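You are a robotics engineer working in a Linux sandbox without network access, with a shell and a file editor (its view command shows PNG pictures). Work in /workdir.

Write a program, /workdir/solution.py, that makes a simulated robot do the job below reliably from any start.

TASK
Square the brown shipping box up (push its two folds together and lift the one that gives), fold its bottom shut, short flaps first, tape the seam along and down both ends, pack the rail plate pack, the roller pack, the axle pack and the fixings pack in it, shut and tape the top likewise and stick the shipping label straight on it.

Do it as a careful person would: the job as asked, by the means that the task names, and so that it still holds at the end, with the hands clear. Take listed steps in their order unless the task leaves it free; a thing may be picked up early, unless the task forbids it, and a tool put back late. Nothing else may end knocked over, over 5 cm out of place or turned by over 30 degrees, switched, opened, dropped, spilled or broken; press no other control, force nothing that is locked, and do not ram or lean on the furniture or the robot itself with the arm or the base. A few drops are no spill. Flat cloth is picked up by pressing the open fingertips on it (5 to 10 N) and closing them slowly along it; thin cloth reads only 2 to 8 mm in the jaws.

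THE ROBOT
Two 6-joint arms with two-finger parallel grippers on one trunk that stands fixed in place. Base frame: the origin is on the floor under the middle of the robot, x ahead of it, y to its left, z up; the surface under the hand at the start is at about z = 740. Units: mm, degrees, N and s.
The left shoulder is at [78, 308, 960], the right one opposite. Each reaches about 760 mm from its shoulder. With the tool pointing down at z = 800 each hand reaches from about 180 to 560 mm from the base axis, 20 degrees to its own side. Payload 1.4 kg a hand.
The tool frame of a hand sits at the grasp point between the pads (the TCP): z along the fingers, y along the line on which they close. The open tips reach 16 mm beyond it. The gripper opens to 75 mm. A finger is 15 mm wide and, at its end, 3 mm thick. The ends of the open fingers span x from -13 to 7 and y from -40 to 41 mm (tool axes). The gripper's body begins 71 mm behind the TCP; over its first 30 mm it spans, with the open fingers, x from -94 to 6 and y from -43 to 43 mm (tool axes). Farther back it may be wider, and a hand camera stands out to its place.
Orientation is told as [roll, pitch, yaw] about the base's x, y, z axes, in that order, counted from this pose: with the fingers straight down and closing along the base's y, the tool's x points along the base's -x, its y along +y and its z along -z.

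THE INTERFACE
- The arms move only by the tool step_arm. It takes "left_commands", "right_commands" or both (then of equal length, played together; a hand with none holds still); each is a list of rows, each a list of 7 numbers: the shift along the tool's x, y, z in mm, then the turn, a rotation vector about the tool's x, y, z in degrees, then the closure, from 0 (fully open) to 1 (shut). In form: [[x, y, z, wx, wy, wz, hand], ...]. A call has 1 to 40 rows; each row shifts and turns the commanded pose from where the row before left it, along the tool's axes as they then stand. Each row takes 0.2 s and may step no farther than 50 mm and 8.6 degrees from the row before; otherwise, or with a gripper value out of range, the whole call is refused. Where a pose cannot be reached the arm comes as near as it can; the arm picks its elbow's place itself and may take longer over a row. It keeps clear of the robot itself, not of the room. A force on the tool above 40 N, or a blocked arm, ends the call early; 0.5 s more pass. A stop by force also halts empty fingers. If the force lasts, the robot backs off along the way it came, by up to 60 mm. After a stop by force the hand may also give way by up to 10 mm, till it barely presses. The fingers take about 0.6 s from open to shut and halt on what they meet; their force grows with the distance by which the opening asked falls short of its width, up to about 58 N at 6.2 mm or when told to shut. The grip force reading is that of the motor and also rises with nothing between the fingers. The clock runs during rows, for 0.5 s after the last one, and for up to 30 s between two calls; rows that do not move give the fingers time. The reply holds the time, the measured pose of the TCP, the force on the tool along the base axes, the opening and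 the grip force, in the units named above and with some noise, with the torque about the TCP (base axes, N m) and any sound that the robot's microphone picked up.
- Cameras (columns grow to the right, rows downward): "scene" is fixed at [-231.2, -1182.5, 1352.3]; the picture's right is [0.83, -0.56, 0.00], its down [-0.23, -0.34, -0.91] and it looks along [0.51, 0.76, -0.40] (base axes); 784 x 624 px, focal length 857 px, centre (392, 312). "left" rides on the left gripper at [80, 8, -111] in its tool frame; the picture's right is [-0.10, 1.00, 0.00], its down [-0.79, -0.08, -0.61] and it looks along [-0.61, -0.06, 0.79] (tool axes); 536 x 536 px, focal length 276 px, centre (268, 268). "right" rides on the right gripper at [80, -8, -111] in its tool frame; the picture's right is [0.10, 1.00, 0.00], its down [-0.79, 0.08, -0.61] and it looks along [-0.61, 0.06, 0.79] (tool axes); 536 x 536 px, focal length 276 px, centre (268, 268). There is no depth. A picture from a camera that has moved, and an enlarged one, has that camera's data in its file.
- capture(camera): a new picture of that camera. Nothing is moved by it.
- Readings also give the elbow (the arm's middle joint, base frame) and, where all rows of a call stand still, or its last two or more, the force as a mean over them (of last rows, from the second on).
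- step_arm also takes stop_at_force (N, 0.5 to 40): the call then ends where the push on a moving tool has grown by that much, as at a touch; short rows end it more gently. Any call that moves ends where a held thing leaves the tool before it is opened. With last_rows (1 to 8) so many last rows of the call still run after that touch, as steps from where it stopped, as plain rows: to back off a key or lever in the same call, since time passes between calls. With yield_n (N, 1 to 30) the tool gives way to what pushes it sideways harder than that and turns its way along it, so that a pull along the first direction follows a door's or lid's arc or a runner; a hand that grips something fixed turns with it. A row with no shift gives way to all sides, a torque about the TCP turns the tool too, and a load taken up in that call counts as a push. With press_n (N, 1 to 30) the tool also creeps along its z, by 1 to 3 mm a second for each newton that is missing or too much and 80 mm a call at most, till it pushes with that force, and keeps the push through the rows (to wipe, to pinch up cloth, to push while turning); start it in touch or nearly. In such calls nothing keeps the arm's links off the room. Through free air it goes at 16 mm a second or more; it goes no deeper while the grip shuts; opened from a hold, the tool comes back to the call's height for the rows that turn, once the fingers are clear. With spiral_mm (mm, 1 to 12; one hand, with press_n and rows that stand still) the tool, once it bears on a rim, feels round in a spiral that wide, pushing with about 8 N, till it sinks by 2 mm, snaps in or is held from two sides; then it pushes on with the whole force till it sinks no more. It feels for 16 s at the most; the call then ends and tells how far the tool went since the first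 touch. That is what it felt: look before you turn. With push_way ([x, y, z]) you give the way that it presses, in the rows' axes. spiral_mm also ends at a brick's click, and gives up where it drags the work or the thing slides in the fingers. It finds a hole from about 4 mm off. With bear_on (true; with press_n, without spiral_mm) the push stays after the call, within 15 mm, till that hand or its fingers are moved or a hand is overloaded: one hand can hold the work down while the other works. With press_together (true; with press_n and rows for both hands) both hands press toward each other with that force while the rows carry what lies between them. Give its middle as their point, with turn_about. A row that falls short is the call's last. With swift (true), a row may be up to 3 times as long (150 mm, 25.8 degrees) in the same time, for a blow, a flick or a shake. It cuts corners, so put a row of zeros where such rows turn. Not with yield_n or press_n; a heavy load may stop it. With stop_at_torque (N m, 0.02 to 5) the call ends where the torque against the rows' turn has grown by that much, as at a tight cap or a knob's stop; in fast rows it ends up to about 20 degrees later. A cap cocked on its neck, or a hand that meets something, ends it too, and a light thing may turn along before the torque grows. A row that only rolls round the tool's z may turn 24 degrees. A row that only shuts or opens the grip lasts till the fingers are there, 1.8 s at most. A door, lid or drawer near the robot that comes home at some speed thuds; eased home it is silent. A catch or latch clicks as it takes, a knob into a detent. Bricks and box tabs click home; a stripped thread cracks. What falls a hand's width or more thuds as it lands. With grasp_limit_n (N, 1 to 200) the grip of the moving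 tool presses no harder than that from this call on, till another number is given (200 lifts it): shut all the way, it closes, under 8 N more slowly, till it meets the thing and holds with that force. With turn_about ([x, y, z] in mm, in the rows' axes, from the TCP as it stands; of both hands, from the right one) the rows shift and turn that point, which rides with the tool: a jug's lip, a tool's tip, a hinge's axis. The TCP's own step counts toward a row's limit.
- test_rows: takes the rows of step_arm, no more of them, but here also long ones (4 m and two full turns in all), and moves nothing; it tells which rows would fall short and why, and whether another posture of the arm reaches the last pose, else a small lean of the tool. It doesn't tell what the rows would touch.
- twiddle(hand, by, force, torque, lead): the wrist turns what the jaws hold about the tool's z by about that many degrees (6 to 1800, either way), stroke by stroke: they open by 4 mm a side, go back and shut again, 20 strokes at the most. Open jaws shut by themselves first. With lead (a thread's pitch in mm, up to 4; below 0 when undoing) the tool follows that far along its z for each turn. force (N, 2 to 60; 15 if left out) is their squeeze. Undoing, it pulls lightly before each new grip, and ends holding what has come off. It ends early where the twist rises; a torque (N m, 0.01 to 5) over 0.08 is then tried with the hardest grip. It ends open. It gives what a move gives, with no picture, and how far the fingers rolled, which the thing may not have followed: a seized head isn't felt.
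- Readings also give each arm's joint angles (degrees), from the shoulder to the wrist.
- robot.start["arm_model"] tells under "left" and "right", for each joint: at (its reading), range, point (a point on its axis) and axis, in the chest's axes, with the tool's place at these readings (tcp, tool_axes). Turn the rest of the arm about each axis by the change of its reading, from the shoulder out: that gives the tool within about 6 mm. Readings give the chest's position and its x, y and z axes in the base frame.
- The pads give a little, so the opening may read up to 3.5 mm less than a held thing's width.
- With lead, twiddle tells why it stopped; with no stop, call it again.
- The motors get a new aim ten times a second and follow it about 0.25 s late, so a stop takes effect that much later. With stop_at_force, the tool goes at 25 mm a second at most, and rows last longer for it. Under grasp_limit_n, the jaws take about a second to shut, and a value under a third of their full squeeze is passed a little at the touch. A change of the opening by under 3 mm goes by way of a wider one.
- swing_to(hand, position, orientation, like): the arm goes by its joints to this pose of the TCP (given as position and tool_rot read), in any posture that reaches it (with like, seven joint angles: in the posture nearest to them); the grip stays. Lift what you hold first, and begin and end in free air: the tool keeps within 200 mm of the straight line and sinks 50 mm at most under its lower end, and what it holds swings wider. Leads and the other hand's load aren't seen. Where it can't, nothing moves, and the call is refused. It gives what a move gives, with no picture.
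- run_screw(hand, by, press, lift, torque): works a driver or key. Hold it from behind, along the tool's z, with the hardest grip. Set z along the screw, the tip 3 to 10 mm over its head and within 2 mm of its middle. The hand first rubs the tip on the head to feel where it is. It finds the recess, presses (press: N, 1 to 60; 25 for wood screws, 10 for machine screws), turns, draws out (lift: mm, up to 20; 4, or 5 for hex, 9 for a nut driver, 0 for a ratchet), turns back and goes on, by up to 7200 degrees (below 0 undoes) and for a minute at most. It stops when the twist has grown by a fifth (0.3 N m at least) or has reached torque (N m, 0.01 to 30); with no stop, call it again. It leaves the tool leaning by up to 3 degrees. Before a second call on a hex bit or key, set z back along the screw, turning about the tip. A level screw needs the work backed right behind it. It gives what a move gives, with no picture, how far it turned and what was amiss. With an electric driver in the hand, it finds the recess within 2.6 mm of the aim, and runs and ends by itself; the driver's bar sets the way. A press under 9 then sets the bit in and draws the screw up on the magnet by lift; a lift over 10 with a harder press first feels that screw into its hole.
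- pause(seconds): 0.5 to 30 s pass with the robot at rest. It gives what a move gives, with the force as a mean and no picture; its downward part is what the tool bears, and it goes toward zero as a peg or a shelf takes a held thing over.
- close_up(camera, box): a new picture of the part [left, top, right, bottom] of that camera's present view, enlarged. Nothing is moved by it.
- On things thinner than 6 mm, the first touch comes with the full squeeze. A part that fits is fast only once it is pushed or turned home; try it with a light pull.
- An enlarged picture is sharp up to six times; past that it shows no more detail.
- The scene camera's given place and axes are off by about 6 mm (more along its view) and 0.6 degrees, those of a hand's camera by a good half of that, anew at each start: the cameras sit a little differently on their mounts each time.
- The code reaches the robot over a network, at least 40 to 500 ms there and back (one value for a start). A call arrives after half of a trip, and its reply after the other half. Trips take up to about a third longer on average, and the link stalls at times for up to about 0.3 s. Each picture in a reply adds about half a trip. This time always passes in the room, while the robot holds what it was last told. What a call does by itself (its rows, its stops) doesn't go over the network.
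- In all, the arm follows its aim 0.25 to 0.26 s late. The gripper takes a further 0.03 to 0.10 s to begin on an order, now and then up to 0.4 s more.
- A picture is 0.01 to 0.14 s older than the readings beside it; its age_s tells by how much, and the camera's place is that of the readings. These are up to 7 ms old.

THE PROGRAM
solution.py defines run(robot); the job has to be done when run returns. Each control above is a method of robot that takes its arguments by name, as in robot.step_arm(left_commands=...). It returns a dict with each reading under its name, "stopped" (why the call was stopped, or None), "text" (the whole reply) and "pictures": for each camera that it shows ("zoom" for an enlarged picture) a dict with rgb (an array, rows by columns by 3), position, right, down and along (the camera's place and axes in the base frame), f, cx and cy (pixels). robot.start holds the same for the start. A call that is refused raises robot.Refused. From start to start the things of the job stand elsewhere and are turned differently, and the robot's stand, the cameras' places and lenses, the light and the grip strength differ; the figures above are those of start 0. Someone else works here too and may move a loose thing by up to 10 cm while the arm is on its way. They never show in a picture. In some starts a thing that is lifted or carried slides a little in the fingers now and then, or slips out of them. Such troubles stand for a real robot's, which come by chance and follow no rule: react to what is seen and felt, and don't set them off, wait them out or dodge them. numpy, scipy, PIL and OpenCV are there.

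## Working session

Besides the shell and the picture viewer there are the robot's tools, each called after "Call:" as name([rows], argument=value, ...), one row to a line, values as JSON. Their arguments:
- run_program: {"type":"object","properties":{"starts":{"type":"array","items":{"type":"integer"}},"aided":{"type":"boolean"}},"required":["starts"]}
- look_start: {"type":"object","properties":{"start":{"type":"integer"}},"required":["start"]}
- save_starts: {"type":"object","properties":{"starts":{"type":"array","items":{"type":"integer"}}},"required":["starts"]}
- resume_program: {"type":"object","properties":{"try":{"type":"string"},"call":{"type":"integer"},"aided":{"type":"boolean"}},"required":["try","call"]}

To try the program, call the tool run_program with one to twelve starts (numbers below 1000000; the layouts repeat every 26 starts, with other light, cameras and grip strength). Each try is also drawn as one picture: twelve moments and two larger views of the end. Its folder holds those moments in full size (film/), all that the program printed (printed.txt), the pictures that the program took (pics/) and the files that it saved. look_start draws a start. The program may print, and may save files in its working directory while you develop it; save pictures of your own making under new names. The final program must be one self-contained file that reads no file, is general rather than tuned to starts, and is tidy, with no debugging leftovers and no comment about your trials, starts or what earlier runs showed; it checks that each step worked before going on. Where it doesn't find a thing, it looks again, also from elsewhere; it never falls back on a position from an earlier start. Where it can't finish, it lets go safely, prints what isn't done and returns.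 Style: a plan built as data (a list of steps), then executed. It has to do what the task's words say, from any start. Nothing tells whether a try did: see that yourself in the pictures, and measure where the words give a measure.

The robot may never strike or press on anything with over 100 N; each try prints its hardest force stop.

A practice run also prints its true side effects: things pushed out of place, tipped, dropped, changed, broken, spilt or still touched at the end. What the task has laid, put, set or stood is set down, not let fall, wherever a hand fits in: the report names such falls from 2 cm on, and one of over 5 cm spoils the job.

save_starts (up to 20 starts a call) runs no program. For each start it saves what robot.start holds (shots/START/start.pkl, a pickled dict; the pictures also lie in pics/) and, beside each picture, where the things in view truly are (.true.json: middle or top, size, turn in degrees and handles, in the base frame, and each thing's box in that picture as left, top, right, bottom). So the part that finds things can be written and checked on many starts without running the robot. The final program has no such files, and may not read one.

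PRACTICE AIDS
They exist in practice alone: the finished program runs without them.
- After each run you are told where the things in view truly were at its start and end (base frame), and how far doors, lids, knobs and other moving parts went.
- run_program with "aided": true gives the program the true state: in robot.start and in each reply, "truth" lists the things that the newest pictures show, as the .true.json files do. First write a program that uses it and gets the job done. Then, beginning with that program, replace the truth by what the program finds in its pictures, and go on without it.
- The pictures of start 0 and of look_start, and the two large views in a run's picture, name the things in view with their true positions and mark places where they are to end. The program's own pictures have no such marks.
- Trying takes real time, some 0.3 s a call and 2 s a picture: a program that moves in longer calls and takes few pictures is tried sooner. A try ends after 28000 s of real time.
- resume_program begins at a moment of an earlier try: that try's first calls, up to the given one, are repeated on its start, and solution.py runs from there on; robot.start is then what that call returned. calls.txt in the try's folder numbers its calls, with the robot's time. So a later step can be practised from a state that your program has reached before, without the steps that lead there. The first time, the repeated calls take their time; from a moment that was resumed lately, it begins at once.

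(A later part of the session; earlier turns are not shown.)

```bash
cd /workdir && cat src/a_geom.py src/b_body.py src/c_rig.py
```

```text
import itertools
import math

import cv2
import numpy as np
from scipy.linalg import block_diag
from scipy.spatial.transform import Rotation

# ---------------------------------------------------------------- geometry
# Poses are 4 x 4 matrices in the base frame; lengths are mm, angles degrees.

SIDES = ("left", "right")
TABLE = 740.0
EX, EY, EZ = np.eye(3)
TOOL_DOWN = np.diag([-1.0, 1.0, -1.0])


def vec(*values):
    return np.array(values, float)


def norm(v):
    return math.hypot(*v)


def unit(v):
    return np.asarray(v, float) / max(norm(v), 1e-9)


def sin(angle):
    return math.sin(math.radians(angle))


def cos(angle):
    return math.cos(math.radians(angle))


def heading(v):
    return math.degrees(math.atan2(v[1], v[0]))


def wrap(angle, period=360.0):
    return (angle + period / 2) % period - period / 2


def turn(axis, angle):
    return from_rotvec(unit(axis) * angle)


def from_rotvec(w):
    return cv2.Rodrigues(np.radians(np.asarray(w, float)))[0]


def to_rotvec(rot):
    return np.degrees(Rotation.from_matrix(rot).as_rotvec())


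def pose(point=(0, 0, 0), rot=None):
    m = np.eye(4)
    m[:3, 3] = point
    if rot is not None:
        m[:3, :3] = rot
    return m


def small_pose(six):
    return pose(six[:3], from_rotvec(six[3:]))


def flat_pose(x, y, z, yaw):
    return pose((x, y, z), turn(EZ, yaw))


def inverse(m):
    return pose(-m[:3, :3].T @ m[:3, 3], m[:3, :3].T)


def apply(m, points):
    return np.asarray(points, float) @ m[:3, :3].T + m[:3, 3]


def shifted(m, by):
    return pose(m[:3, 3] + by, m[:3, :3])


def blend(a, b, share):
    w = to_rotvec(a[:3, :3].T @ b[:3, :3])
    return pose(a[:3, 3] + share * (b[:3, 3] - a[:3, 3]), a[:3, :3] @ from_rotvec(share * w))


def gap(a, b):
    """Distance and angle between two poses."""
    return norm(a[:3, 3] - b[:3, 3]), norm(to_rotvec(a[:3, :3].T @ b[:3, :3]))


def strayed(a, b, distance, angle):
    return bool(np.any(np.greater(gap(a, b), (distance, angle))))


def tool_axes(along, closing):
    """Tool orientation with the fingers along one direction, closing as nearly as can be along another."""
    z = unit(along)
    y = unit(np.asarray(closing, float) - np.dot(closing, z) * z)
    return np.column_stack([np.cross(y, z), y, z])


def pointing(lean_x, lean_y, roll):
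    """Tool pointing down and toward +x and +y by two angles; at roll 0 it closes along x with its camera toward -y."""
    along = unit((math.tan(math.radians(lean_x)), math.tan(math.radians(lean_y)), -1))
    return turn(along, -roll) @ tool_axes(along, -EX)


def level(v):
    return vec(v[0], v[1], 0)


def ramp(value, at, gives):
    return float(np.interp(value, at, gives))


# ---------------------------------------------------------------- the arms
# Joints: base, shoulder, elbow, wrist pitch, wrist yaw, roll; both arms are counted in the same sense.

ARM_BASE = {"left": vec(60, 300, 960), "right": vec(60, -300, 960)}
SHOULDER_OUT, UPPER_ARM, FOREARM, FOREARM_RISE, WRIST_LINK = 20.0, 264.0, 245.0, 60.0, 74.0
WRIST_IN_TOOL = vec(-44.0, 0.0, -166.3)
TIP = vec(-1, 0, 16)
JOINT_LOW = vec(-148, -88, 31, -88, -88, -118)  # with a straighter elbow the force readings run wild
JOINT_HIGH = vec(148, 118, 175, 88, 88, 118)
JOINT_ZERO = vec(0, 0, 90, 0, 0, 0)
ARM_CHAIN = [(vec(0, 0, 0), EZ), (vec(SHOULDER_OUT, 0, 0), EY), (vec(0, 0, UPPER_ARM), EY),
             (vec(FOREARM, 0, FOREARM_RISE), EY), (vec(WRIST_LINK, 0, 0), EZ), (vec(0, 0, 0), EX)]
TOOL_ON_WRIST = pose((166.3, 0, -44.0), np.array([[0, 0, 1.0], [0, 1, 0], [-1, 0, 0]]))
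GIVE = np.degrees(1 / vec(80, 80, 80, 10, 10, 10))  # degrees per N m by which a joint trails its command
MOST_LEAD = 88.0  # an arm that trails its command by much more counts as blocked
FLEX = vec(0, 0.09, 0.04, 0.85, 0.85, 0.85)  # degrees per N m by which a link bends, unseen by the readings
USUAL_ERRORS = vec(0, -0.4, 0.2, *np.zeros(7), -1, *np.zeros(7))

# An arm is a set of balls: x, y, z in the tool frame, and radius.
FINGER_BALLS = np.array([(3, 1, 13, 3), (-6, 1, 13, 3), (2, 2, -5, 5), (-22, 2, -5, 5), (0, 6, -25, 8),
                         (-42, 5, -25, 8), (-3, 13, -46, 11), (-48, 13, -46, 11), (-86, 4, -46, 9)], float)
HAND_BALLS = np.array([(-44, 0, -90, 35), (-44, 0, -128, 33), (-44, 0, -166, 37), (-20, 35, -66, 16),
                       (-20, -35, -66, 16), (-68, 35, -66, 16), (-68, -35, -66, 16), (88, 0, -120, 19),
                       (55, 0, -110, 9), (20, 0, -100, 9)], float)
FINGER_COUNT = 2 * len(FINGER_BALLS)
HAND_COUNT = FINGER_COUNT + len(HAND_BALLS)
ARM_COUNT = HAND_COUNT + 12


def solve_joints(tool):
    """Joint angles for a tool pose, given from the arm's base, and how far the arm is from full stretch."""
    wrist = apply(tool, WRIST_IN_TOOL)
    base = heading(wrist)
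    plane = turn(EZ, base)
    along = plane.T @ tool[:3, 2]
    yaw = math.degrees(math.asin(min(1.0, max(-1.0, along[1]))))
    dip = wrap(heading((along[0], -along[2])) - 45) + 45
    out = math.hypot(wrist[0], wrist[1]) - SHOULDER_OUT - WRIST_LINK * cos(dip)
    up = wrist[2] + WRIST_LINK * sin(dip)
    span, fore = math.hypot(out, up), math.hypot(FOREARM, FOREARM_RISE)
    used = min(max(span, 20.0), UPPER_ARM + fore - 0.01)
    inner = math.degrees(math.acos((UPPER_ARM ** 2 + used ** 2 - fore ** 2) / (2 * UPPER_ARM * used)))
    shoulder = heading((up, out)) - inner
    fore_dip = heading((FOREARM, FOREARM_RISE)) - heading(vec(out, up) - UPPER_ARM * vec(sin(shoulder), cos(shoulder)))
    roll_frame = (plane @ turn(EY, dip) @ turn(EZ, yaw)).T @ tool[:3, 1]
    joints = vec(base, shoulder, 90 + fore_dip - shoulder, dip - fore_dip, yaw, heading(roll_frame[1:]))
    return joints, UPPER_ARM + fore - span


def chain(base, joints):
    """Tool pose, and a point and the direction of each joint's axis."""
    m, points, axes = base, [], []
    for (offset, axis), angle in zip(ARM_CHAIN, joints - JOINT_ZERO):
        m = m @ pose(offset, from_rotvec(axis * angle))
        points.append(m[:3, 3])
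        axes.append(m[:3, :3] @ axis)
    return m @ TOOL_ON_WRIST, np.array(points), np.array(axes)


def torques(points, axes, at, force):
    """Torque (N m) about each joint of a force that acts at a point."""
    return np.sum(np.cross(at - points, force) * axes, axis=1) / 1000


def sag(joints):
    """How far the links bend under their own weight."""
    tool, points, axes = chain(np.eye(4), joints)
    masses = [(6, 7, apply(tool, (-38, 0, -95))), (4, 4, points[4]), (3, 6.5, points[3]), (2, 11.5, points[2])]
    total = np.zeros(6)
    for count, weight, at in masses:
        arm = at - points[:count]
        total[:count] += weight * (arm[:, 0] * axes[:count, 1] - arm[:, 1] * axes[:count, 0]) / 1000
    return FLEX * total


class Load:
    """What a hand holds. The grip is the tool's pose in the thing's frame, in which its centre and balls are given too."""

    def __init__(self, name=None, grip=np.eye(4), weight=0.0, centre=(0, 0, 0), balls=()):
        self.name, self.grip, self.weight = name, grip, weight
        self.centre, self.balls = apply(inverse(grip), centre), moved_balls(inverse(grip), np.reshape(balls, (-1, 4)))


class Arm:
    """One arm. Its errors are: six joint offsets, the shift and tilt of its base, and those of its camera."""

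    def __init__(self, side):
        self.side, self.outward = side, -1.0 if side == "left" else 1.0
        self.opening, self.load = 75.0, Load()
        self.set_errors(USUAL_ERRORS)

    def set_errors(self, errors):
        self.errors = errors
        self.base = pose(ARM_BASE[self.side]) @ small_pose(errors[6:12])

    def joints(self, tool):
        return solve_joints(inverse(self.base) @ tool)[0]

    def tool(self, joints):
        return chain(self.base, joints)[0]

    def unwound(self, tool):
        """A pose, rolled back a little if it takes the last joint too near its limit."""
        roll = self.joints(tool)[5] - self.errors[5]
        back = np.sign(roll) * ramp(abs(roll) - JOINT_HIGH[5], (-8, 12), (0, -20))
        return tool @ pose(WRIST_IN_TOOL, turn(EZ, back)) @ pose(-WRIST_IN_TOOL)

    def true_pose(self, read):
        joints = solve_joints(shifted(read, -ARM_BASE[self.side]))[0] + self.errors[:6]
        return self.tool(joints + sag(joints))

    def read_pose(self, true):
        joints = self.joints(true)
        return chain(pose(ARM_BASE[self.side]), np.clip(joints - sag(joints) - self.errors[:6], JOINT_LOW, JOINT_HIGH))[0]

    def strain(self, tool, force, at):
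        """The joint angles at a pose, and their torques when a point of the tool exerts a force."""
        joints = self.joints(tool)
        _, points, axes = chain(self.base, joints)
        return joints, torques(points, axes, apply(tool, at), np.asarray(force, float))

    def pressing(self, tool, force, at=TIP):
        """The pose to ask for so that the soft arm, standing at the tool pose, exerts a force with one of its points."""
        joints, torque = self.strain(tool, force, at)
        lead = GIVE * torque
        return self.tool(joints + lead / max(1.0, gap(tool, self.tool(joints + lead))[0] / MOST_LEAD))

    def against_load(self, tool, give):
        """The pose that results where each joint yields to lifting the load by so many degrees per N m."""
        if not self.load.weight:
            return tool
        joints, torque = self.strain(tool, self.load.weight * EZ, self.load.centre)
        return self.tool(joints + give * torque)

    def shape(self, tool, opening=None):
        """The balls of the arm (fingers, hand, links, load), and the room left to its limits and to itself."""
        joints, slack = solve_joints(inverse(self.base) @ tool)
        _, points, axes = chain(self.base, joints)
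        shoulder, elbow, pitch, wrist = points[1:5]
        finger = FINGER_BALLS + (0, (self.opening if opening is None else opening) / 2, 0, 0)
        hand = np.vstack([np.stack([finger, finger * (1, -1, 1, 1)], axis=1).reshape(-1, 4), HAND_BALLS])
        bend = elbow + turn(axes[1], joints[1] + joints[2] - 90) @ EZ * FOREARM_RISE
        links = [(*(wrist + 55 * axes[4]), 34), (*(wrist + 82 * axes[4]), 35), (*pitch, 42)]
        links += [(*(pitch + share * (bend - pitch)), 34) for share in (0.25, 0.5, 0.75, 1.0)]
        links += [(*(elbow + share * (shoulder - elbow)), radius)
                  for share, radius in ((0, 50), (0.3, 38), (0.55, 38), (0.8, 40), (1, 50))]
        balls = np.vstack([moved_balls(tool, hand), links, moved_balls(tool, self.load.balls)])
        carried = np.delete(balls, np.s_[HAND_COUNT:ARM_COUNT], axis=0)
        read = joints - self.errors[:6]
        spare = min(np.delete(read - JOINT_LOW, 2).min(), np.min(JOINT_HIGH - read), slack / 2 - 2, between(carried, np.array(links[-4:])) - 10)
        return balls, float(spare)


# ---------------------------------------------------------------- room
# Everything that is not an arm is a block: a pose and three half sizes.

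def moved_balls(frame, balls):
    return np.column_stack([apply(frame, balls[:, :3]), balls[:, 3]])


def between(some, others):
    """Room between two sets of balls."""
    return float(np.min(np.linalg.norm(some[:, None, :3] - others[:, :3], axis=2) - some[:, 3:] - others[:, 3]))


def block(frame, low, high):
    low, high = vec(*low), vec(*high)
    return frame @ pose((low + high) / 2), (high - low) / 2


def speckle(solid):
    """Balls of no size all over a block."""
    frame, half = solid
    grid = np.stack(np.meshgrid(*[np.linspace(-size, size, int(size / 13) + 2) for size in half], 0), axis=-1).reshape(-1, 4)
    return moved_balls(frame, grid[np.any(np.abs(grid[:, :3]) > half - 0.01, axis=1)])


def clearances(balls, blocks):
    """Room between each ball and the nearest block; below zero inside one."""
    if not blocks:
        return np.full(len(balls), 999.0)
    frames, halves = np.array([b[0] for b in blocks]), np.array([b[1] for b in blocks])
    beyond = np.abs((balls[None, :, :3] - frames[:, None, :3, 3]) @ frames[:, :3, :3]) - halves[:, None]
    return (np.linalg.norm(np.maximum(beyond, 0), axis=2) + np.minimum(beyond.max(axis=2), 0)).min(axis=0) - balls[:, 3]


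TABLE_BLOCK = block(np.eye(4), (-300, -1500, 0), (1500, 1500, TABLE))
STAND_BLOCKS = [block(np.eye(4), (-400, -450, 800), (160, 450, 862)), block(np.eye(4), (-400, -450, 0), (115, 450, 800)),
                block(np.eye(4), (-60, -35, 0), (15, 35, 1700))]


# ---------------------------------------------------------------- moving

class Trouble(Exception):
    """A step did not go as it should."""


def tip_at(point, axes, at=TIP):
    """The tool pose that has these axes and puts one of the tool's points at a place."""
    return pose(np.asarray(point, float) - axes @ at, axes)


def posture_room(arm, cases, opening, enough=-1e9):
    """The least room over cases of a tool pose, blocks and maybe the other arm's balls; the fingertips may touch."""
    least = 99.0
    for tool, blocks, *others in cases:
        balls, spare = arm.shape(tool, opening)
        room = clearances(balls, blocks)
        least = min(least, 2 * spare, room[FINGER_COUNT:ARM_COUNT].min(), 2 * room[8:FINGER_COUNT].min() + 18, 4 * room[4:8].min() + 40,
                    *(between(balls, other) - 10 for other in others))
        if least < enough:
            break
    return least


def best_posture(arm, cases, spans, opening=0.0, tries=100):
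    """Seeks the numbers whose cases leave an arm ample room; spans holds the least, the usual and the most of each."""
    chance, (low, usual, high) = np.random.default_rng(0), np.array(spans, float).T

    def merit(numbers, enough=-1e9):
        oddness = 4 * norm((numbers - usual) / (high - low))
        return min(30, posture_room(arm, cases(*numbers), opening, enough + oddness)) - oddness

    found = []
    for numbers in [usual] + sorted(chance.uniform(low, high, (tries, len(low))), key=lambda seed: -merit(seed, -40))[:2]:
        best = merit(numbers)
        for spread in np.linspace(0.16, 0.01, tries):
            trial = np.clip(numbers + (high - low) * chance.normal(0, spread, len(low)) * (chance.random(len(low)) < 0.6), low, high)
            gained = merit(trial, best)
            if gained > best:
                numbers, best = trial, gained
        found.append((numbers, best))
    return max(found, key=lambda pair: pair[1])


def choose(arm, cases, spans, opening=0.0, tries=100):
    numbers, room = best_posture(arm, cases, spans, opening, tries)
    if room < -8:
        raise Trouble("the %s arm has no room for this" % arm.side)
    return numbers


class Rig:
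    """Moves the arms. Poses given to it and by it are true ones; it turns them into what the motors read."""

    def __init__(self, robot):
        self.robot, self.reply = robot, robot.pause(seconds=0.5)
        self.left, self.right = self.arms = Arm("left"), Arm("right")
        self.command, self.aim, self.squeeze = {}, {}, {}
        for arm in self.arms:
            arm.opening = self.width(arm)
            self.squeeze[arm] = self.reply[arm.side + "_finger_force"] > 8
            self.take_over(arm)

    def other(self, arm):
        return self.right if arm is self.left else self.left

    def read(self, arm):
        roll, pitch, yaw = self.reply[arm.side + "_tool_rot"]
        return pose(self.reply[arm.side + "_position"], turn(EZ, yaw) @ turn(EY, pitch) @ turn(EX, roll) @ TOOL_DOWN)

    def at(self, arm):
        return arm.against_load(arm.true_pose(self.read(arm)), -FLEX)

    def tip(self, arm):
        return apply(self.at(arm), TIP)

    def force(self, arm):
        return vec(*self.reply[arm.side + "_wrist_force"])

    def width(self, arm):
        return self.reply[arm.side + "_width"]

    def take_over(self, arm):
        self.command[arm], self.aim[arm] = self.read(arm), self.at(arm)

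    def wait(self, seconds):
        self.reply = self.robot.pause(seconds=seconds)

    def rows(self, arm, poses):
        """Rows that lead an arm through poses, and the last command."""
        before, rows = self.command[arm], []
        closure = 1.0 if self.squeeze[arm] else min(1.0, max(0.0, 1 - arm.opening / 75))
        for tool in poses:
            step = inverse(before) @ arm.read_pose(arm.against_load(tool, GIVE + FLEX))
            six = np.append(step[:3, 3], to_rotvec(step[:3, :3]))
            six /= max(1.0, norm(six[:3]) / 49.5, norm(six[3:]) / 8.5)
            rows.append([float(value) for value in six] + [closure])
            before = before @ small_pose(six)
        return rows, before

    def in_steps(self, paths, speed, spin):
        """The paths of the arms, cut into equally many rows."""
        paths = {arm: [self.aim[arm]] + (path if isinstance(path, list) else [path]) for arm, path in paths.items()}
        length = max(len(path) for path in paths.values())
        paths = {arm: path + path[-1:] * (length - len(path)) for arm, path in paths.items()}
        fine = {arm: [] for arm in paths}
        for i in range(1, length):
            gaps = np.max([gap(path[i - 1], path[i]) for path in paths.values()], axis=0)
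            count = max(1, math.ceil(max(gaps / (0.2 * speed, 0.2 * spin))))
            for arm, path in paths.items():
                fine[arm] += [blend(path[i - 1], path[i], (k + 1) / count) for k in range(count)]
        return fine

    def move(self, paths, speed=100.0, spin=30.0, rest=0, **options):
        """Leads arms along straight lines through poses; paths maps each arm to a pose or a list of them."""
        fine = {arm: path + path[-1:] * rest for arm, path in self.in_steps(paths, speed, spin).items()}
        for first in range(0, max(len(path) for path in fine.values()), 40):
            commands = {}
            for arm, path in fine.items():
                commands[arm.side + "_commands"], self.command[arm] = self.rows(arm, path[first:first + 40])
                self.aim[arm] = path[first:first + 40][-1]
            self.reply = self.robot.step_arm(**commands, **options)
            if self.reply["stopped"] or "out of reach" in self.reply["text"]:
                for arm in self.arms:
                    self.take_over(arm)
                raise Trouble(self.reply["stopped"] or "a pose was out of reach")

    def jaws(self, arm, opening, rest=2):
        arm.opening, self.squeeze[arm] = opening, False
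        self.move({arm: self.aim[arm]}, rest=rest)

    def grip(self, arm, force):
        """Shuts the jaws on something and tells their width."""
        self.squeeze[arm] = True
        self.move({arm: self.aim[arm]}, rest=4, grasp_limit_n=force)
        arm.opening = self.width(arm)
        return arm.opening

    def settle(self, arm, goal):
        """Makes up for what a free hand trails by; returns that correction, to be put before later poses."""
        trim = goal @ inverse(self.at(arm)) @ self.aim[arm] @ inverse(goal)
        if gap(trim @ goal, goal)[0] > 25:
            raise Trouble("a hand is held back by something")
        self.move({arm: trim @ goal}, speed=40, rest=1)
        return trim

    def room(self, arm, tool, blocks, others=None):
        """The least room that an arm has at a pose."""
        balls, spare = arm.shape(tool)
        room = min(4 * spare, clearances(balls, blocks).min())
        return room if others is None else min(room, between(balls, others) - 15)

    def route(self, arm, goal, blocks, margin=18.0):
        """Joint angles along a free way to a goal, or None."""
        others = self.other(arm).shape(self.at(self.other(arm)))[0]
        ends = [self.aim[arm], goal]
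        rooms = [self.room(arm, end, blocks, others) for end in ends]
        if rooms[1] < -5:
            return None

        def roomy(tool):
            room = self.room(arm, tool, blocks, others)
            return room >= margin or any(room >= there - 3 + 0.15 * np.dot(gap(tool, end), (1, 2)) for end, there in zip(ends, rooms))

        def spread(a, b):
            return [a + (b - a) * share for share in np.linspace(0, 1, int(np.max(np.abs(b - a) * (3, 3, 3, 2, 2, 1)) / 7) + 2)[1:]]

        def free(a, b):
            points = spread(a, b)
            return all(roomy(arm.tool(joints)) for joints in points[::-4] + points)

        trees = [[[arm.joints(end)]] for end in ends]
        chance = np.random.default_rng(0)
        for attempt in range(-1, 240):
            side = attempt % 2
            way = trees[side][0]
            if attempt >= 0:
                way = trees[side][0 if attempt < 8 else chance.integers(len(trees[side]))]
                tool = arm.tool(way[-1])
                if attempt < 8:
                    step = arm.joints(shifted(tool, (60 * EZ, 130 * EZ, -70 * tool[:3, 2], 200 * EZ - 60 * EX)[attempt // 2]))
                else:
                    step = way[-1] + chance.uniform(0, 0.6) * (trees[1 - side][0][0] - way[-1]) + chance.normal(0, 18, 6) - (0, 10, 0, 0, 0, 0)
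                if not free(way[-1], step):
                    continue
                way = way + [step]
                trees[side].append(way)
            for rest in sorted(trees[1 - side], key=lambda other: norm(other[-1] - way[-1]))[:3]:
                if free(way[-1], rest[-1]):
                    whole = rest + way[::-1] if side else way + rest[::-1]
                    return whole[:1] + [joints for a, b in zip(whole, whole[1:]) for joints in spread(a, b)]
        return None

    def travel(self, arm, goal, blocks, opening=None):
        """Takes one arm through free air to a pose."""
        if opening is not None:
            arm.opening, self.squeeze[arm] = opening, False
        way = self.route(arm, goal, blocks) or self.route(arm, goal, blocks, margin=6.0)
        if way is None:
            raise Trouble("there is no free way for the %s arm" % arm.side)
        poses, row = [arm.tool(joints) for joints in way], (32, 6.5) if arm.load.weight else (46, 8)
        marks = np.cumsum([0] + [max(np.divide(gap(a, b), row)) + 1e-6 for a, b in zip(poses, poses[1:])])
        stops = np.append(np.linspace(0, marks[-1], math.ceil(marks[-1]) + 1)[1:-1], (max(0, marks[-1] - 0.3), marks[-1]))
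        self.move({arm: [arm.tool(vec(*(np.interp(stop, marks, angles) for angles in np.transpose(way)))) for stop in stops]}, 247, 42.4, rest=1)
```

```bash
cd /workdir && cat src/d_things.py src/h_look.py src/j_packs.py
```

```text
# ---------------------------------------------------------------- the things

CARD, FLAP = 3.5, 85.0
HALF_LENGTH, HALF_WIDTH, HALF_DEPTH = 120.0, 85.0, 50.7  # from the box's middle to its creases
END_WALL = HALF_LENGTH + CARD
# A flap: the way its wall faces, that wall's distance from the middle, half the flap's width, and how much lower it is creased.
FLAPS = {"left": (180, HALF_LENGTH, 82, CARD), "right": (0, HALF_LENGTH, 82, CARD),
         "far": (90, HALF_WIDTH, 117, 0), "near": (-90, HALF_WIDTH, 117, 0)}
SHORT_REST, LONG_REST = 90.0, 53.0  # where creased flaps spring back to
FOLDS = [(0, 0, 0), (SHORT_REST, 0, 0), (SHORT_REST, LONG_REST, 0), (SHORT_REST, LONG_REST, LONG_REST), (SHORT_REST, 90, 90)]
FLAT_ENDS = (-HALF_LENGTH - 2, HALF_LENGTH + 2 * HALF_WIDTH)
PACKS = {"rail plate": vec(155, 43, 28), "roller": vec(82, 44, 30), "axle": vec(74, 40, 22), "fixings": vec(70, 46, 34)}
LABEL, LABEL_HEIGHT = vec(114, 76), 75.0
GUN_HEIGHT = 29.0
GUN_BALLS = np.array([(0, 0, 15, 13), (0, 0, -15, 13), (-35, 15, 0, 28), (-80, 60, 0, 32), (-104, 85, 0, 32),
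                      (-128, 60, 0, 32), (-104, 35, 0, 32), (-230, 36, 0, 18), (-275, 36, 0, 18)], float)


class Box:
    """The box. Its frame lies on the table under its middle, x along it to the right and y away from the robot.

    Turns counts how often it has been rolled away from the robot by a quarter turn. The upper flaps are those on top or,
    while it lies on a wall, those toward the robot; 0 is open and 90 shut. Skew is how far its walls fall short of square.
    """

    def __init__(self, frame, turns=0, upper=None, lower=None, skew=0.0):
        self.frame, self.turns, self.lying, self.skew = frame, turns, turns % 2 == 0, skew
        self.upper, self.lower = dict(upper or dict.fromkeys(FLAPS, 0.0)), dict(lower or dict.fromkeys(FLAPS, 0.0))

    def moved(self, frame, tumbled=False):
        if tumbled and not self.lying:
            return Box(frame, self.turns + 1, self.lower, self.upper, -self.skew)
        return Box(frame, self.turns + tumbled, self.upper, self.lower, self.skew)

    def folded(self, short, far, near):
        return Box(self.frame, self.turns, dict(left=short, right=short, far=far, near=near), self.lower, self.skew)

    @property
    def height(self):
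        return HALF_WIDTH * cos(self.skew) + CARD if self.lying else HALF_DEPTH + (1.5 if self.lower["near"] > 45 else FLAP)

    @property
    def top(self):
        return self.height + HALF_DEPTH + CARD

    @property
    def middle(self):
        return self.frame @ pose(self.height * EZ, turn(EX, 90 * self.lying))

    @property
    def base(self):
        """The frame under the wall on which it lies."""
        return self.frame @ pose(-HALF_WIDTH * sin(self.skew) * EX)

    def flap(self, name, angle, lower=False):
        """The frame of a flap: on its crease, with x out of its outer face and z toward its edge."""
        facing, distance, _, drop = FLAPS[name]
        end = self.middle @ pose(rot=turn(EX, 180 * lower)) @ pose((HALF_DEPTH - drop) * EZ, turn(EZ, facing))
        skewed = turn(EZ, self.skew if lower else -self.skew)
        return end @ (pose(distance * EX, skewed) if drop else pose(distance * skewed @ EX)) @ pose(rot=turn(EY, -angle))

    def blocks(self, **angles):
        blocks = []
        for name, (_, _, half, drop) in FLAPS.items():
            blocks.append(block(self.flap(name, 0), (0, -half - 3, drop - 2 * HALF_DEPTH), (CARD, half + 3, drop)))
            for frame in (self.flap(name, angles.get(name, self.upper[name])), self.flap(name, self.lower[name], lower=True)):
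                blocks.append(block(frame, (0, -half, 0), (CARD, half, FLAP)))
        return blocks

    def hull(self):
        """Balls of no size all over it, in the frame of its middle."""
        local = apply(inverse(self.middle), np.vstack(corners(self.blocks())))
        return speckle(block(np.eye(4), local.min(axis=0), local.max(axis=0)))


def tube(base, angle):
    """The box lying on a wall, with its short walls raised by an angle."""
    return Box(base @ pose(HALF_WIDTH * cos(angle) * EX), skew=90 - max(angle, 2))


class Scene:
    """Where the things were last seen or put; doubts are other states in which the box may have been left.

    A pack's frame is its middle, with x along it; the gun's is its roller, with x toward the nose and y toward the blade;
    the feeder's lies under its label, with x along that; the instruction board's is the middle of its foot.
    """

    def __init__(self):
        self.front_edge = self.left_edge = self.box = self.box_home = self.gun = self.gun_home = self.feeder = self.board = None
        self.packs, self.doubts = {}, []

    @property
    def table(self):
        """Which part of a map is the table."""
        return (MAP_X > self.front_edge) & (MAP_Y < self.left_edge)

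    def fixtures(self):
        return [block(self.feeder, (-34, -60, 0), (86, 60, LABEL_HEIGHT)),
                block(self.board @ pose(rot=turn(EY, 27)), (-3, -215, -60), (170, 215, 305))]

    def blocks(self, *without):
        """What stands in the arms' way."""
        things = {"table": [TABLE_BLOCK], "fixtures": STAND_BLOCKS + self.fixtures(),
                  "label": [block(self.feeder, (*-LABEL / 2, 0), (*LABEL / 2, LABEL_HEIGHT + 1))],
                  **{name: [(frame, PACKS[name] / 2)] for name, frame in self.packs.items()}}
        if self.gun is not None:
            things["gun"] = [block(self.gun, (-160, -12, -GUN_HEIGHT), (12, 114, GUN_HEIGHT)), block(self.gun, (-290, 26, -16), (-160, 46, 16))]
        if self.box is not None:
            things["box"] = self.box.blocks()
        return [each for name, blocks in things.items() if name not in without for each in blocks]


# ---------------------------------------------------------------- looking

# Joint angles. Those of the survey differ enough to show up the errors of all joints; the lookouts are high above everything.
SURVEY = {"left": [(-30, 42, 52, 76, -39, 103), (-65, 25, 109, 19, 28, 95), (-26, 28, 129, -53, -37, 83),
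                   (-49, -20, 148, -15, 14, 22), (-32, 25, 136, -57, -67, -65), (-52, 47, 55, 58, -10, -72), (19, -10, 113, 80, -41, -90)],
          "right": [(-28, 41, 74, 80, 28, -53), (-69, -7, 147, -1, 65, -95), (-33, 26, 113, 53, 58, 98),
                    (43, -16, 97, 79, -29, 102), (56, -6, 147, 9, -51, 89), (51, 30, 97, 71, -46, -94)]}
LOOKOUTS = {"left": [(-8, 0, 75, 84, 0, 0), (-35, -10, 80, 76, 0, 0), (19, -10, 110, 82, -41, -90), (5, 12, 70, 70, -40, 60)],
            "right": [(-25, 0, 75, 84, 0, 0), (15, -10, 80, 76, 0, 0), (45, -15, 107, 73, -30, -101), (-50, 25, 70, 55, 45, -60)]}
# Where things may stand before they have been seen.
UNSEEN = STAND_BLOCKS + [block(np.eye(4), (130, -1500, 0), (1500, 1500, 830)), block(np.eye(4), (615, -1500, 0), (1500, 1500, 1020)),
                         block(np.eye(4), (-500, 560, 0), (1500, 1500, 2000))]


def lookout(arm, number=0):
    return arm.tool(LOOKOUTS[arm.side][number] + arm.errors[:6])


def make_way(job, arm):
    """Takes the other arm out of this one's way."""
    other = job.rig.other(arm)
    if strayed(job.rig.aim[other], lookout(other), 20, 5):
        job.rig.travel(other, lookout(other), job.scene.blocks())


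def views(job, first, roam=True):
    """Some pictures, then ever more new ones: from where the cameras are and, if the hands may roam, from the lookouts."""
    yield first
    yield [job.eyes.shoot(arm) for arm in (None, *job.rig.arms)]
    pictures = []
    for number in range(len(LOOKOUTS["left"]) * roam):
        for arm in job.rig.arms:
            job.rig.travel(arm, lookout(arm, number), UNSEEN if job.scene.feeder is None else job.scene.blocks(arm.load.name))
        pictures += [job.eyes.shoot(arm) for arm in (None, *job.rig.arms)]
        yield pictures


def seek(job, name, first, finder, roam=True):
    for pictures in views(job, first, roam):
        found = finder(pictures)
        if found is not None:
            return found
    raise Trouble("the %s is not to be seen" % name)


def peer(job, arm, point, way):
    """A picture of a point by an arm's camera, from as near to one direction as the arm can come."""
    rig, blocks, chance = job.rig, job.scene.blocks(), np.random.default_rng(0)
    others = rig.other(arm).shape(rig.at(rig.other(arm)))[0]
    for spread in np.linspace(0, 0.6, 900):
        out = unit(unit(way) + chance.normal(0, spread, 3))
        tool = pose(point + chance.uniform(230, 360) * out, tool_axes(-out, chance.normal(size=3)) @ turn(EX, -22)) @ inverse(MOUNTS[arm.side])
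        if rig.room(arm, tool, blocks, others) > 25:
            rig.travel(arm, tool, blocks)
            break
    return job.eyes.shoot(arm)


def close_look(job, blocks):
    return job.eyes.look(np.vstack([speckle(each) for each in blocks])[:, :3])


def see_pack(job, name, pictures=None, roam=True):
    scene = job.scene
    last = scene.packs.get(name, np.eye(4))
    found = seek(job, name + " pack", pictures or close_look(job, [(last, PACKS[name] / 2)]),
                 lambda pictures: find_pack(pictures, name, scene.blocks(name, "table", "label"), last, scene.table), roam)
    scene.packs[name] = pose(found[:3, 3], turn(EZ, 180 * (found[:3, 0] @ last[:3, 0] < 0)) @ found[:3, :3])
    return scene.packs[name]


def see_gun(job, pictures=None, roam=True):
    scene = job.scene
    scene.gun = seek(job, "tape gun", pictures or job.eyes.look(apply(scene.gun, np.vstack(GUN_RED))),
                     lambda pictures: find_gun(pictures, scene.blocks("gun", "table"), scene.gun, scene.table), roam)
    return scene.gun


def see_box(job, pictures=None, roam=True):
    scene = job.scene
    scene.box = seek(job, "box", pictures or close_look(job, scene.box.blocks()),
                     lambda pictures: find_box(pictures, (scene.box, *scene.doubts), scene.blocks("box", "table")), roam)
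    scene.doubts = []
    return scene.box


def expect_box(job):
    """Makes sure that the box still is as it was."""
    last, box = job.scene.box, see_box(job, roam=False)
    if strayed(last.frame, box.frame, 20, 7):
        raise Trouble("the box is no longer where it was")
    return box


def survey(job):
    """Looks at the table from many sides, which tells the errors of the arms and cameras and where everything is."""
    rig, eyes, scene = job.rig, job.eyes, job.scene
    for arm in rig.arms:
        rig.travel(arm, lookout(arm), UNSEEN, 0)
    pictures = [eyes.shoot()]
    for arm in rig.arms:
        for joints in SURVEY[arm.side] + LOOKOUTS[arm.side][:1]:
            rig.travel(arm, arm.tool(vec(*joints)), UNSEEN)
            pictures.append(eyes.shoot(arm))
    pictures.append(eyes.shoot())
    flat = calibrate(eyes, pictures)
    if flat is None:
        raise Trouble("the flat box is not to be seen")
    table = top_view(pictures, bare_table, 0)
    scene.box, scene.board, (scene.front_edge, scene.left_edge) = tube(flat, 0), find_board(table, flat), find_table_edges(table)
    scene.feeder = seek(job, "label", pictures[1:-1], lambda pictures: find_feeder(pictures, scene.table))
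    see_gun(job, pictures[1:-1])
    for name in PACKS:
        see_pack(job, name, pictures[1:-1])
    calibrate(eyes, pictures, scene.blocks("box", "table"))  # now it is known what hides parts of the box
    scene.gun_home = scene.gun


# ---------------------------------------------------------------- the packs
# They wait on the left, clear of the work, and go into the middle of the box in two stacks, which leaves the short flaps room to bend.

STACKS = {"rail plate": (27, None), "roller": (-27, None), "axle": (-27, "roller"), "fixings": (27, "rail plate")}
WAITING_LINE, HOVER = 150.0, 52.0
DEPTHS = (1, 0.8, 0.6, 0.3, 0.15)


def pack_grip(name, flip, tilt, shift=0.0, lean=0.0):
    """The tool's pose, in a pack's frame, when it holds the pack across its width."""
    tips = (shift, 0, 8 + 26 * abs(sin(lean)) - PACKS[name][2] / 2)
    return pose(rot=turn(EZ, 180 * flip)) @ tip_at(tips, turn(EX, lean) @ turn(EY, -tilt) @ TOOL_DOWN)


def pack_load(name, grip):
    length, _, height = PACKS[name]
    return Load(name, grip, 1.2, balls=[(x * (length - height) / 2, y, 0, height / 2) for x in (-1, -0.5, 0, 0.5, 1) for y in (-8, 8)])


def pick_cases(scene, name, tool):
    return [(shifted(tool, up * EZ), scene.blocks(name)) for up in (0, HOVER)]


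def any_grip(job, name):
    """An arm and a grip with which a pack can be taken where it lies, and the room that they have."""
    frame, found = job.scene.packs[name], []
    for arm in job.rig.arms:
        for flip in (0, 1):
            numbers, room = best_posture(arm, lambda *numbers: pick_cases(job.scene, name, frame @ pack_grip(name, flip, *numbers)),
                                         [(-15, 8, 48), (-8, 0, 8), (-12, 0, 12)], PACKS[name][1] + 20, tries=40)
            found.append((arm, pack_grip(name, flip, *numbers), room))
    return max(found, key=lambda way: way[2] + 25 * (way[0] is job.rig.left))


def take_pack(job, name, arm, grip):
    rig, scene = job.rig, job.scene
    last, width = scene.packs[name], PACKS[name][1]
    rig.travel(arm, shifted(last @ grip, HOVER * EZ), scene.blocks(), width + 24)
    if strayed(last, see_pack(job, name, roam=False), 15, 12):
        raise Trouble("the %s pack is no longer where it was" % name)
    tool = scene.packs[name] @ grip
    arm.opening = max(width + vec(24, 18, 12), key=lambda opening: min(5, clearances(arm.shape(tool, opening)[0][:12], scene.blocks(name, "table")).min()))
    rig.move({arm: shifted(tool, 32 * EZ)}, rest=1)
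    rig.move({arm: rig.settle(arm, shifted(tool, 32 * EZ)) @ tool}, rest=1)
    if abs(rig.grip(arm, 45) + 2 - width) > 6:
        raise Trouble("the fingers have missed the %s pack" % name)
    along, _, up = (inverse(scene.packs[name]) @ rig.at(arm))[:3, 3]
    arm.load = pack_load(name, pose((along, grip[1, 3], up), tool_axes(grip[:3, 2] * (1, 0, 1), EY * grip[1, 1])))
    rig.move({arm: shifted(tool, HOVER * EZ)}, rest=1)


def check_pack_in_hand(job, arm):
    name = arm.load.name
    grip = find_in_hand(job.eyes.shoot(arm), name, [CUBE * PACKS[name] / 2], arm.load.grip)
    if grip is None:
        raise Trouble("the %s pack has slipped" % name)
    arm.load = pack_load(name, grip)


def release_pack(job, arm, place):
    """Sets the pack down at a place just under it."""
    rig, width = job.rig, PACKS[arm.load.name][1]
    tool = place @ arm.load.grip
    rig.move({arm: shifted(tool, 10 * EZ)}, rest=1)
    tool = rig.settle(arm, shifted(tool, 10 * EZ)) @ tool
    rig.move({arm: shifted(tool, -2 * EZ)}, speed=60, rest=1)
    arm.load = Load()
    rig.move({arm: tool})
    rig.jaws(arm, width + 11)


def lay_flat(job, name):
    """Tips a pack over if it has come to lie on its side."""
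    rig, scene = job.rig, job.scene
    last, (_, high, wide) = scene.packs[name], PACKS[name]
    if abs(last[2, 2]) > 0.5:
        return

    def tipping(angle, back, flip, way, tilt, lean):
        edge = flat_pose(*last[:2, 3], TABLE + angle / 20, heading(last[:3, 0]) + 180 * flip) @ pose(way * wide / 2 * EY, turn(EX, -way * angle))
        return edge @ tip_at((0, -way * wide / 2, high - 18), turn(EX, way * lean) @ turn(EY, -tilt) @ TOOL_DOWN) @ pose(-back * EZ)

    def plan(arm, *manner):
        posture, room = best_posture(arm, lambda *posture: [(tipping(*stage, *manner, *posture), scene.blocks(name)) for stage in itertools.product((48, 0), (0, HOVER))],
                                     [(-15, 8, 45), (0, 0, 8)], wide + 20, tries=40)
        return room, arm, (*manner, *posture)

    room, arm, manner = max((plan(*each) for each in itertools.product(rig.arms, (0, 1), (1, -1))), key=lambda found: found[0])
    if room < -4:
        raise Trouble("no hand can tip the %s pack over" % name)
    make_way(job, arm)
    rig.travel(arm, tipping(0, HOVER, *manner), scene.blocks(), wide + 24)
    if strayed(last, see_pack(job, name, roam=False), 8, 8):
        raise Trouble("the %s pack is no longer where it was" % name)
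    rig.move({arm: tipping(0, 0, *manner)}, rest=1)
    rig.grip(arm, 20)
    rig.move({arm: [tipping(angle, 0, *manner) for angle in (16, 32, 48)]}, rest=1)
    rig.jaws(arm, wide + 20)
    rig.move({arm: tipping(48, HOVER, *manner)}, speed=40, rest=1)
    if abs(see_pack(job, name)[2, 2]) < 0.5:
        raise Trouble("the %s pack still lies on its side" % name)


def waiting_place(job, name, arm, grip):
    """The free place farthest from the work where an arm can put a pack, and the left one can take it again."""
    scene, left = job.scene, job.rig.left

    def needs(frame, half):
        fingers = [(x, side * (half[1] + 12), 0, 9) for x in (-14, 0, 14) for side in (-1, 1)]
        return moved_balls(frame, np.vstack([speckle((np.eye(4), half * (1, 1, 0))) + (0, 0, 0, 7), fingers]))

    half, blocks, places = PACKS[name] / 2, scene.blocks(name, "table"), []
    others = np.vstack([(0, 0, 0, 0)] + [needs(frame, PACKS[other] / 2) for other, frame in scene.packs.items() if other != name])
    for x, y, skew in itertools.product(range(240, 600, 14), range(0, int(scene.left_edge) - 25, 14), (0, -20, 20, -45, 45)):
        out = vec(x, y) - ARM_BASE["left"][:2]
        place = flat_pose(x, y, TABLE + half[2], heading(out) + skew)
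        outline = apply(place, CUBE * half)
        if norm(out) > 265 and outline[:, 0].min() > scene.front_edge + 12 and outline[:, 1].max() < min(scene.left_edge - 14, 400):
            places.append((min(outline[:, 1].min(), WAITING_LINE + 15) + 0.08 * y - 0.08 * abs(norm(out) - 330) - 0.2 * abs(skew), place))
    for _, place in sorted(places, key=lambda pair: -pair[0]):
        if min(clearances(others, [(place, half)]).min(), clearances(needs(place, half), blocks).min()) > 2:
            for turned in (place, place @ pose(rot=turn(EZ, 180))):
                if min(posture_room(each, pick_cases(scene, name, tool), 70) for each, tool in ((arm, turned @ grip), (left, place @ pack_grip(name, 0, 14)))) > 6:
                    return turned
    raise Trouble("there is no free place for the %s pack" % name)


def set_pack_aside(job, name):
    rig, scene = job.rig, job.scene
    lay_flat(job, name)
    arm, grip, room = any_grip(job, name)
    if room < -4:
        raise Trouble("no hand can take the %s pack" % name)
    place = waiting_place(job, name, arm, grip)
    make_way(job, arm)
    take_pack(job, name, arm, grip)
    rig.travel(arm, shifted(place @ arm.load.grip, HOVER * EZ), scene.blocks(name))
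    scene.packs[name] = place
    check_pack_in_hand(job, arm)
    release_pack(job, arm, place)
    rig.move({arm: shifted(rig.aim[arm], HOVER * EZ)}, rest=1)
    see_pack(job, name)


def clear_work_place(job):
    """Moves the packs that lie where the box and the hands will have to go."""
    scene = job.scene
    for _ in range(2 * len(PACKS)):
        names = [name for name in PACKS if name in scene.packs and apply(scene.packs[name], CUBE * PACKS[name] / 2)[:, 1].min() < WAITING_LINE - 12]
        if not names:
            return
        set_pack_aside(job, next((name for name in names if any_grip(job, name)[2] > 4), names[0]))


def place_in_box(box, name):
    across, under = STACKS[name]
    return box.frame @ pose((0, across, 2 * CARD + PACKS[name][2] / 2 + (PACKS[under][2] if under else 0)))


def plan_lowering(job, name):
    """The grip with which the left hand can reach a pack's place in the box, and the pack's poses on its way there from above (1)."""
    scene, blocks = job.scene, job.scene.blocks(name)

    def lowering(share, lean, lean_x, lean_y):
        place, high = place_in_box(scene.box, name), ramp(share, (0.3, 1), (0, 1))
        rise = TABLE + scene.box.top + FLAP + 28 + PACKS[name][2] / 2 - place[2, 3]
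        return place @ pose((0, STACKS[name][0] * ramp(share, (0.2, 0.6), (0, -0.6)), share * rise), from_rotvec((lean + high * (lean_y - lean), high * lean_x, 0)))

    def cases(tilt, shift, *leans):
        return [(lowering(share, *leans) @ pack_grip(name, 0, tilt, shift), blocks) for share in (0, 1, 0.3, 0.65)]

    tilt, shift, *leans = choose(job.rig.left, cases, [(0, 10, 18), (-5, 3, 16), (-10, 0, 10), (-25, 0, 10), (-10, 0, 25)], PACKS[name][1] + 12)
    return pack_grip(name, 0, tilt, shift), lambda share: lowering(share, *leans)


def leave_in_box(job, lowering):
    rig, left = job.rig, job.rig.left
    name, grip = left.load.name, left.load.grip
    release_pack(job, left, lowering(0))
    job.scene.packs.pop(name, None)
    rig.move({left: [lowering(share) @ grip for share in DEPTHS[::-1]]}, speed=150, rest=1)


def put_in_box(job, name):
    rig, scene, left = job.rig, job.scene, job.rig.left
    if name not in scene.packs:
        return
    lay_flat(job, name)
    grip, lowering = plan_lowering(job, name)

    def room(frame):
        return posture_room(left, pick_cases(scene, name, frame @ grip), PACKS[name][1] + 20)

    def best_way_round():
        return max((scene.packs[name] @ pose(rot=turn(EZ, angle)) for angle in (0, 180)), key=room)

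    if room(best_way_round()) < 2:
        set_pack_aside(job, name)
    scene.packs[name] = best_way_round()
    swept = np.vstack([left.shape(lowering(share) @ grip)[0] for share in (0, 1)])
    rig.travel(rig.right, lookout(rig.right, int(between(swept, rig.right.shape(lookout(rig.right, 1))[0]) > 45)), scene.blocks())
    take_pack(job, name, left, grip)
    rig.travel(left, lowering(1) @ left.load.grip, scene.blocks(name))
    check_pack_in_hand(job, left)
    expect_box(job)
    rig.move({left: [lowering(share) @ left.load.grip for share in DEPTHS]})
    leave_in_box(job, lowering)


def centre_in_box(job, name):
    """Looks for a pack in the box, and shifts it if it is in the way of a short flap."""
    rig, scene, left = job.rig, job.scene, job.rig.left
    grip, lowering = plan_lowering(job, name)
    if strayed(rig.aim[left], lowering(1) @ grip, 30, 15):
        rig.travel(left, lowering(1) @ grip, scene.blocks(), PACKS[name][1] + 11)
    for _ in range(3):
        picture = job.eyes.shoot(left)
        place = place_in_box(see_box(job, [picture], roam=False), name)
        found = fit_on_table([picture], name, [CUBE * PACKS[name] / 2], [place], scene.blocks("table"), (20, 12, 6, 4, 3), least=0.3)
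        if found is None or strayed(place, found, 25, 10):
            floor = apply(scene.box.frame, [(u, v, 25) for u in range(-116, 117, 4) for v in range(-80, 81, 4)])
            if sample(picture.mask(name), picture.project(floor)[0]).sum() < 20:
                raise Trouble("the %s pack is not in the box" % name)
            return
        if abs((inverse(place) @ found)[0, 3]) < (3 if STACKS[name][1] else 5):
            return
        rig.move({left: [lowering(share) @ grip for share in (*DEPTHS, 0)]}, rest=1)
        rig.grip(left, 45)
        left.load = pack_load(name, shifted(grip, ((inverse(found) @ rig.at(left))[0, 3] - grip[0, 3]) * EX))
        leave_in_box(job, lowering)
```

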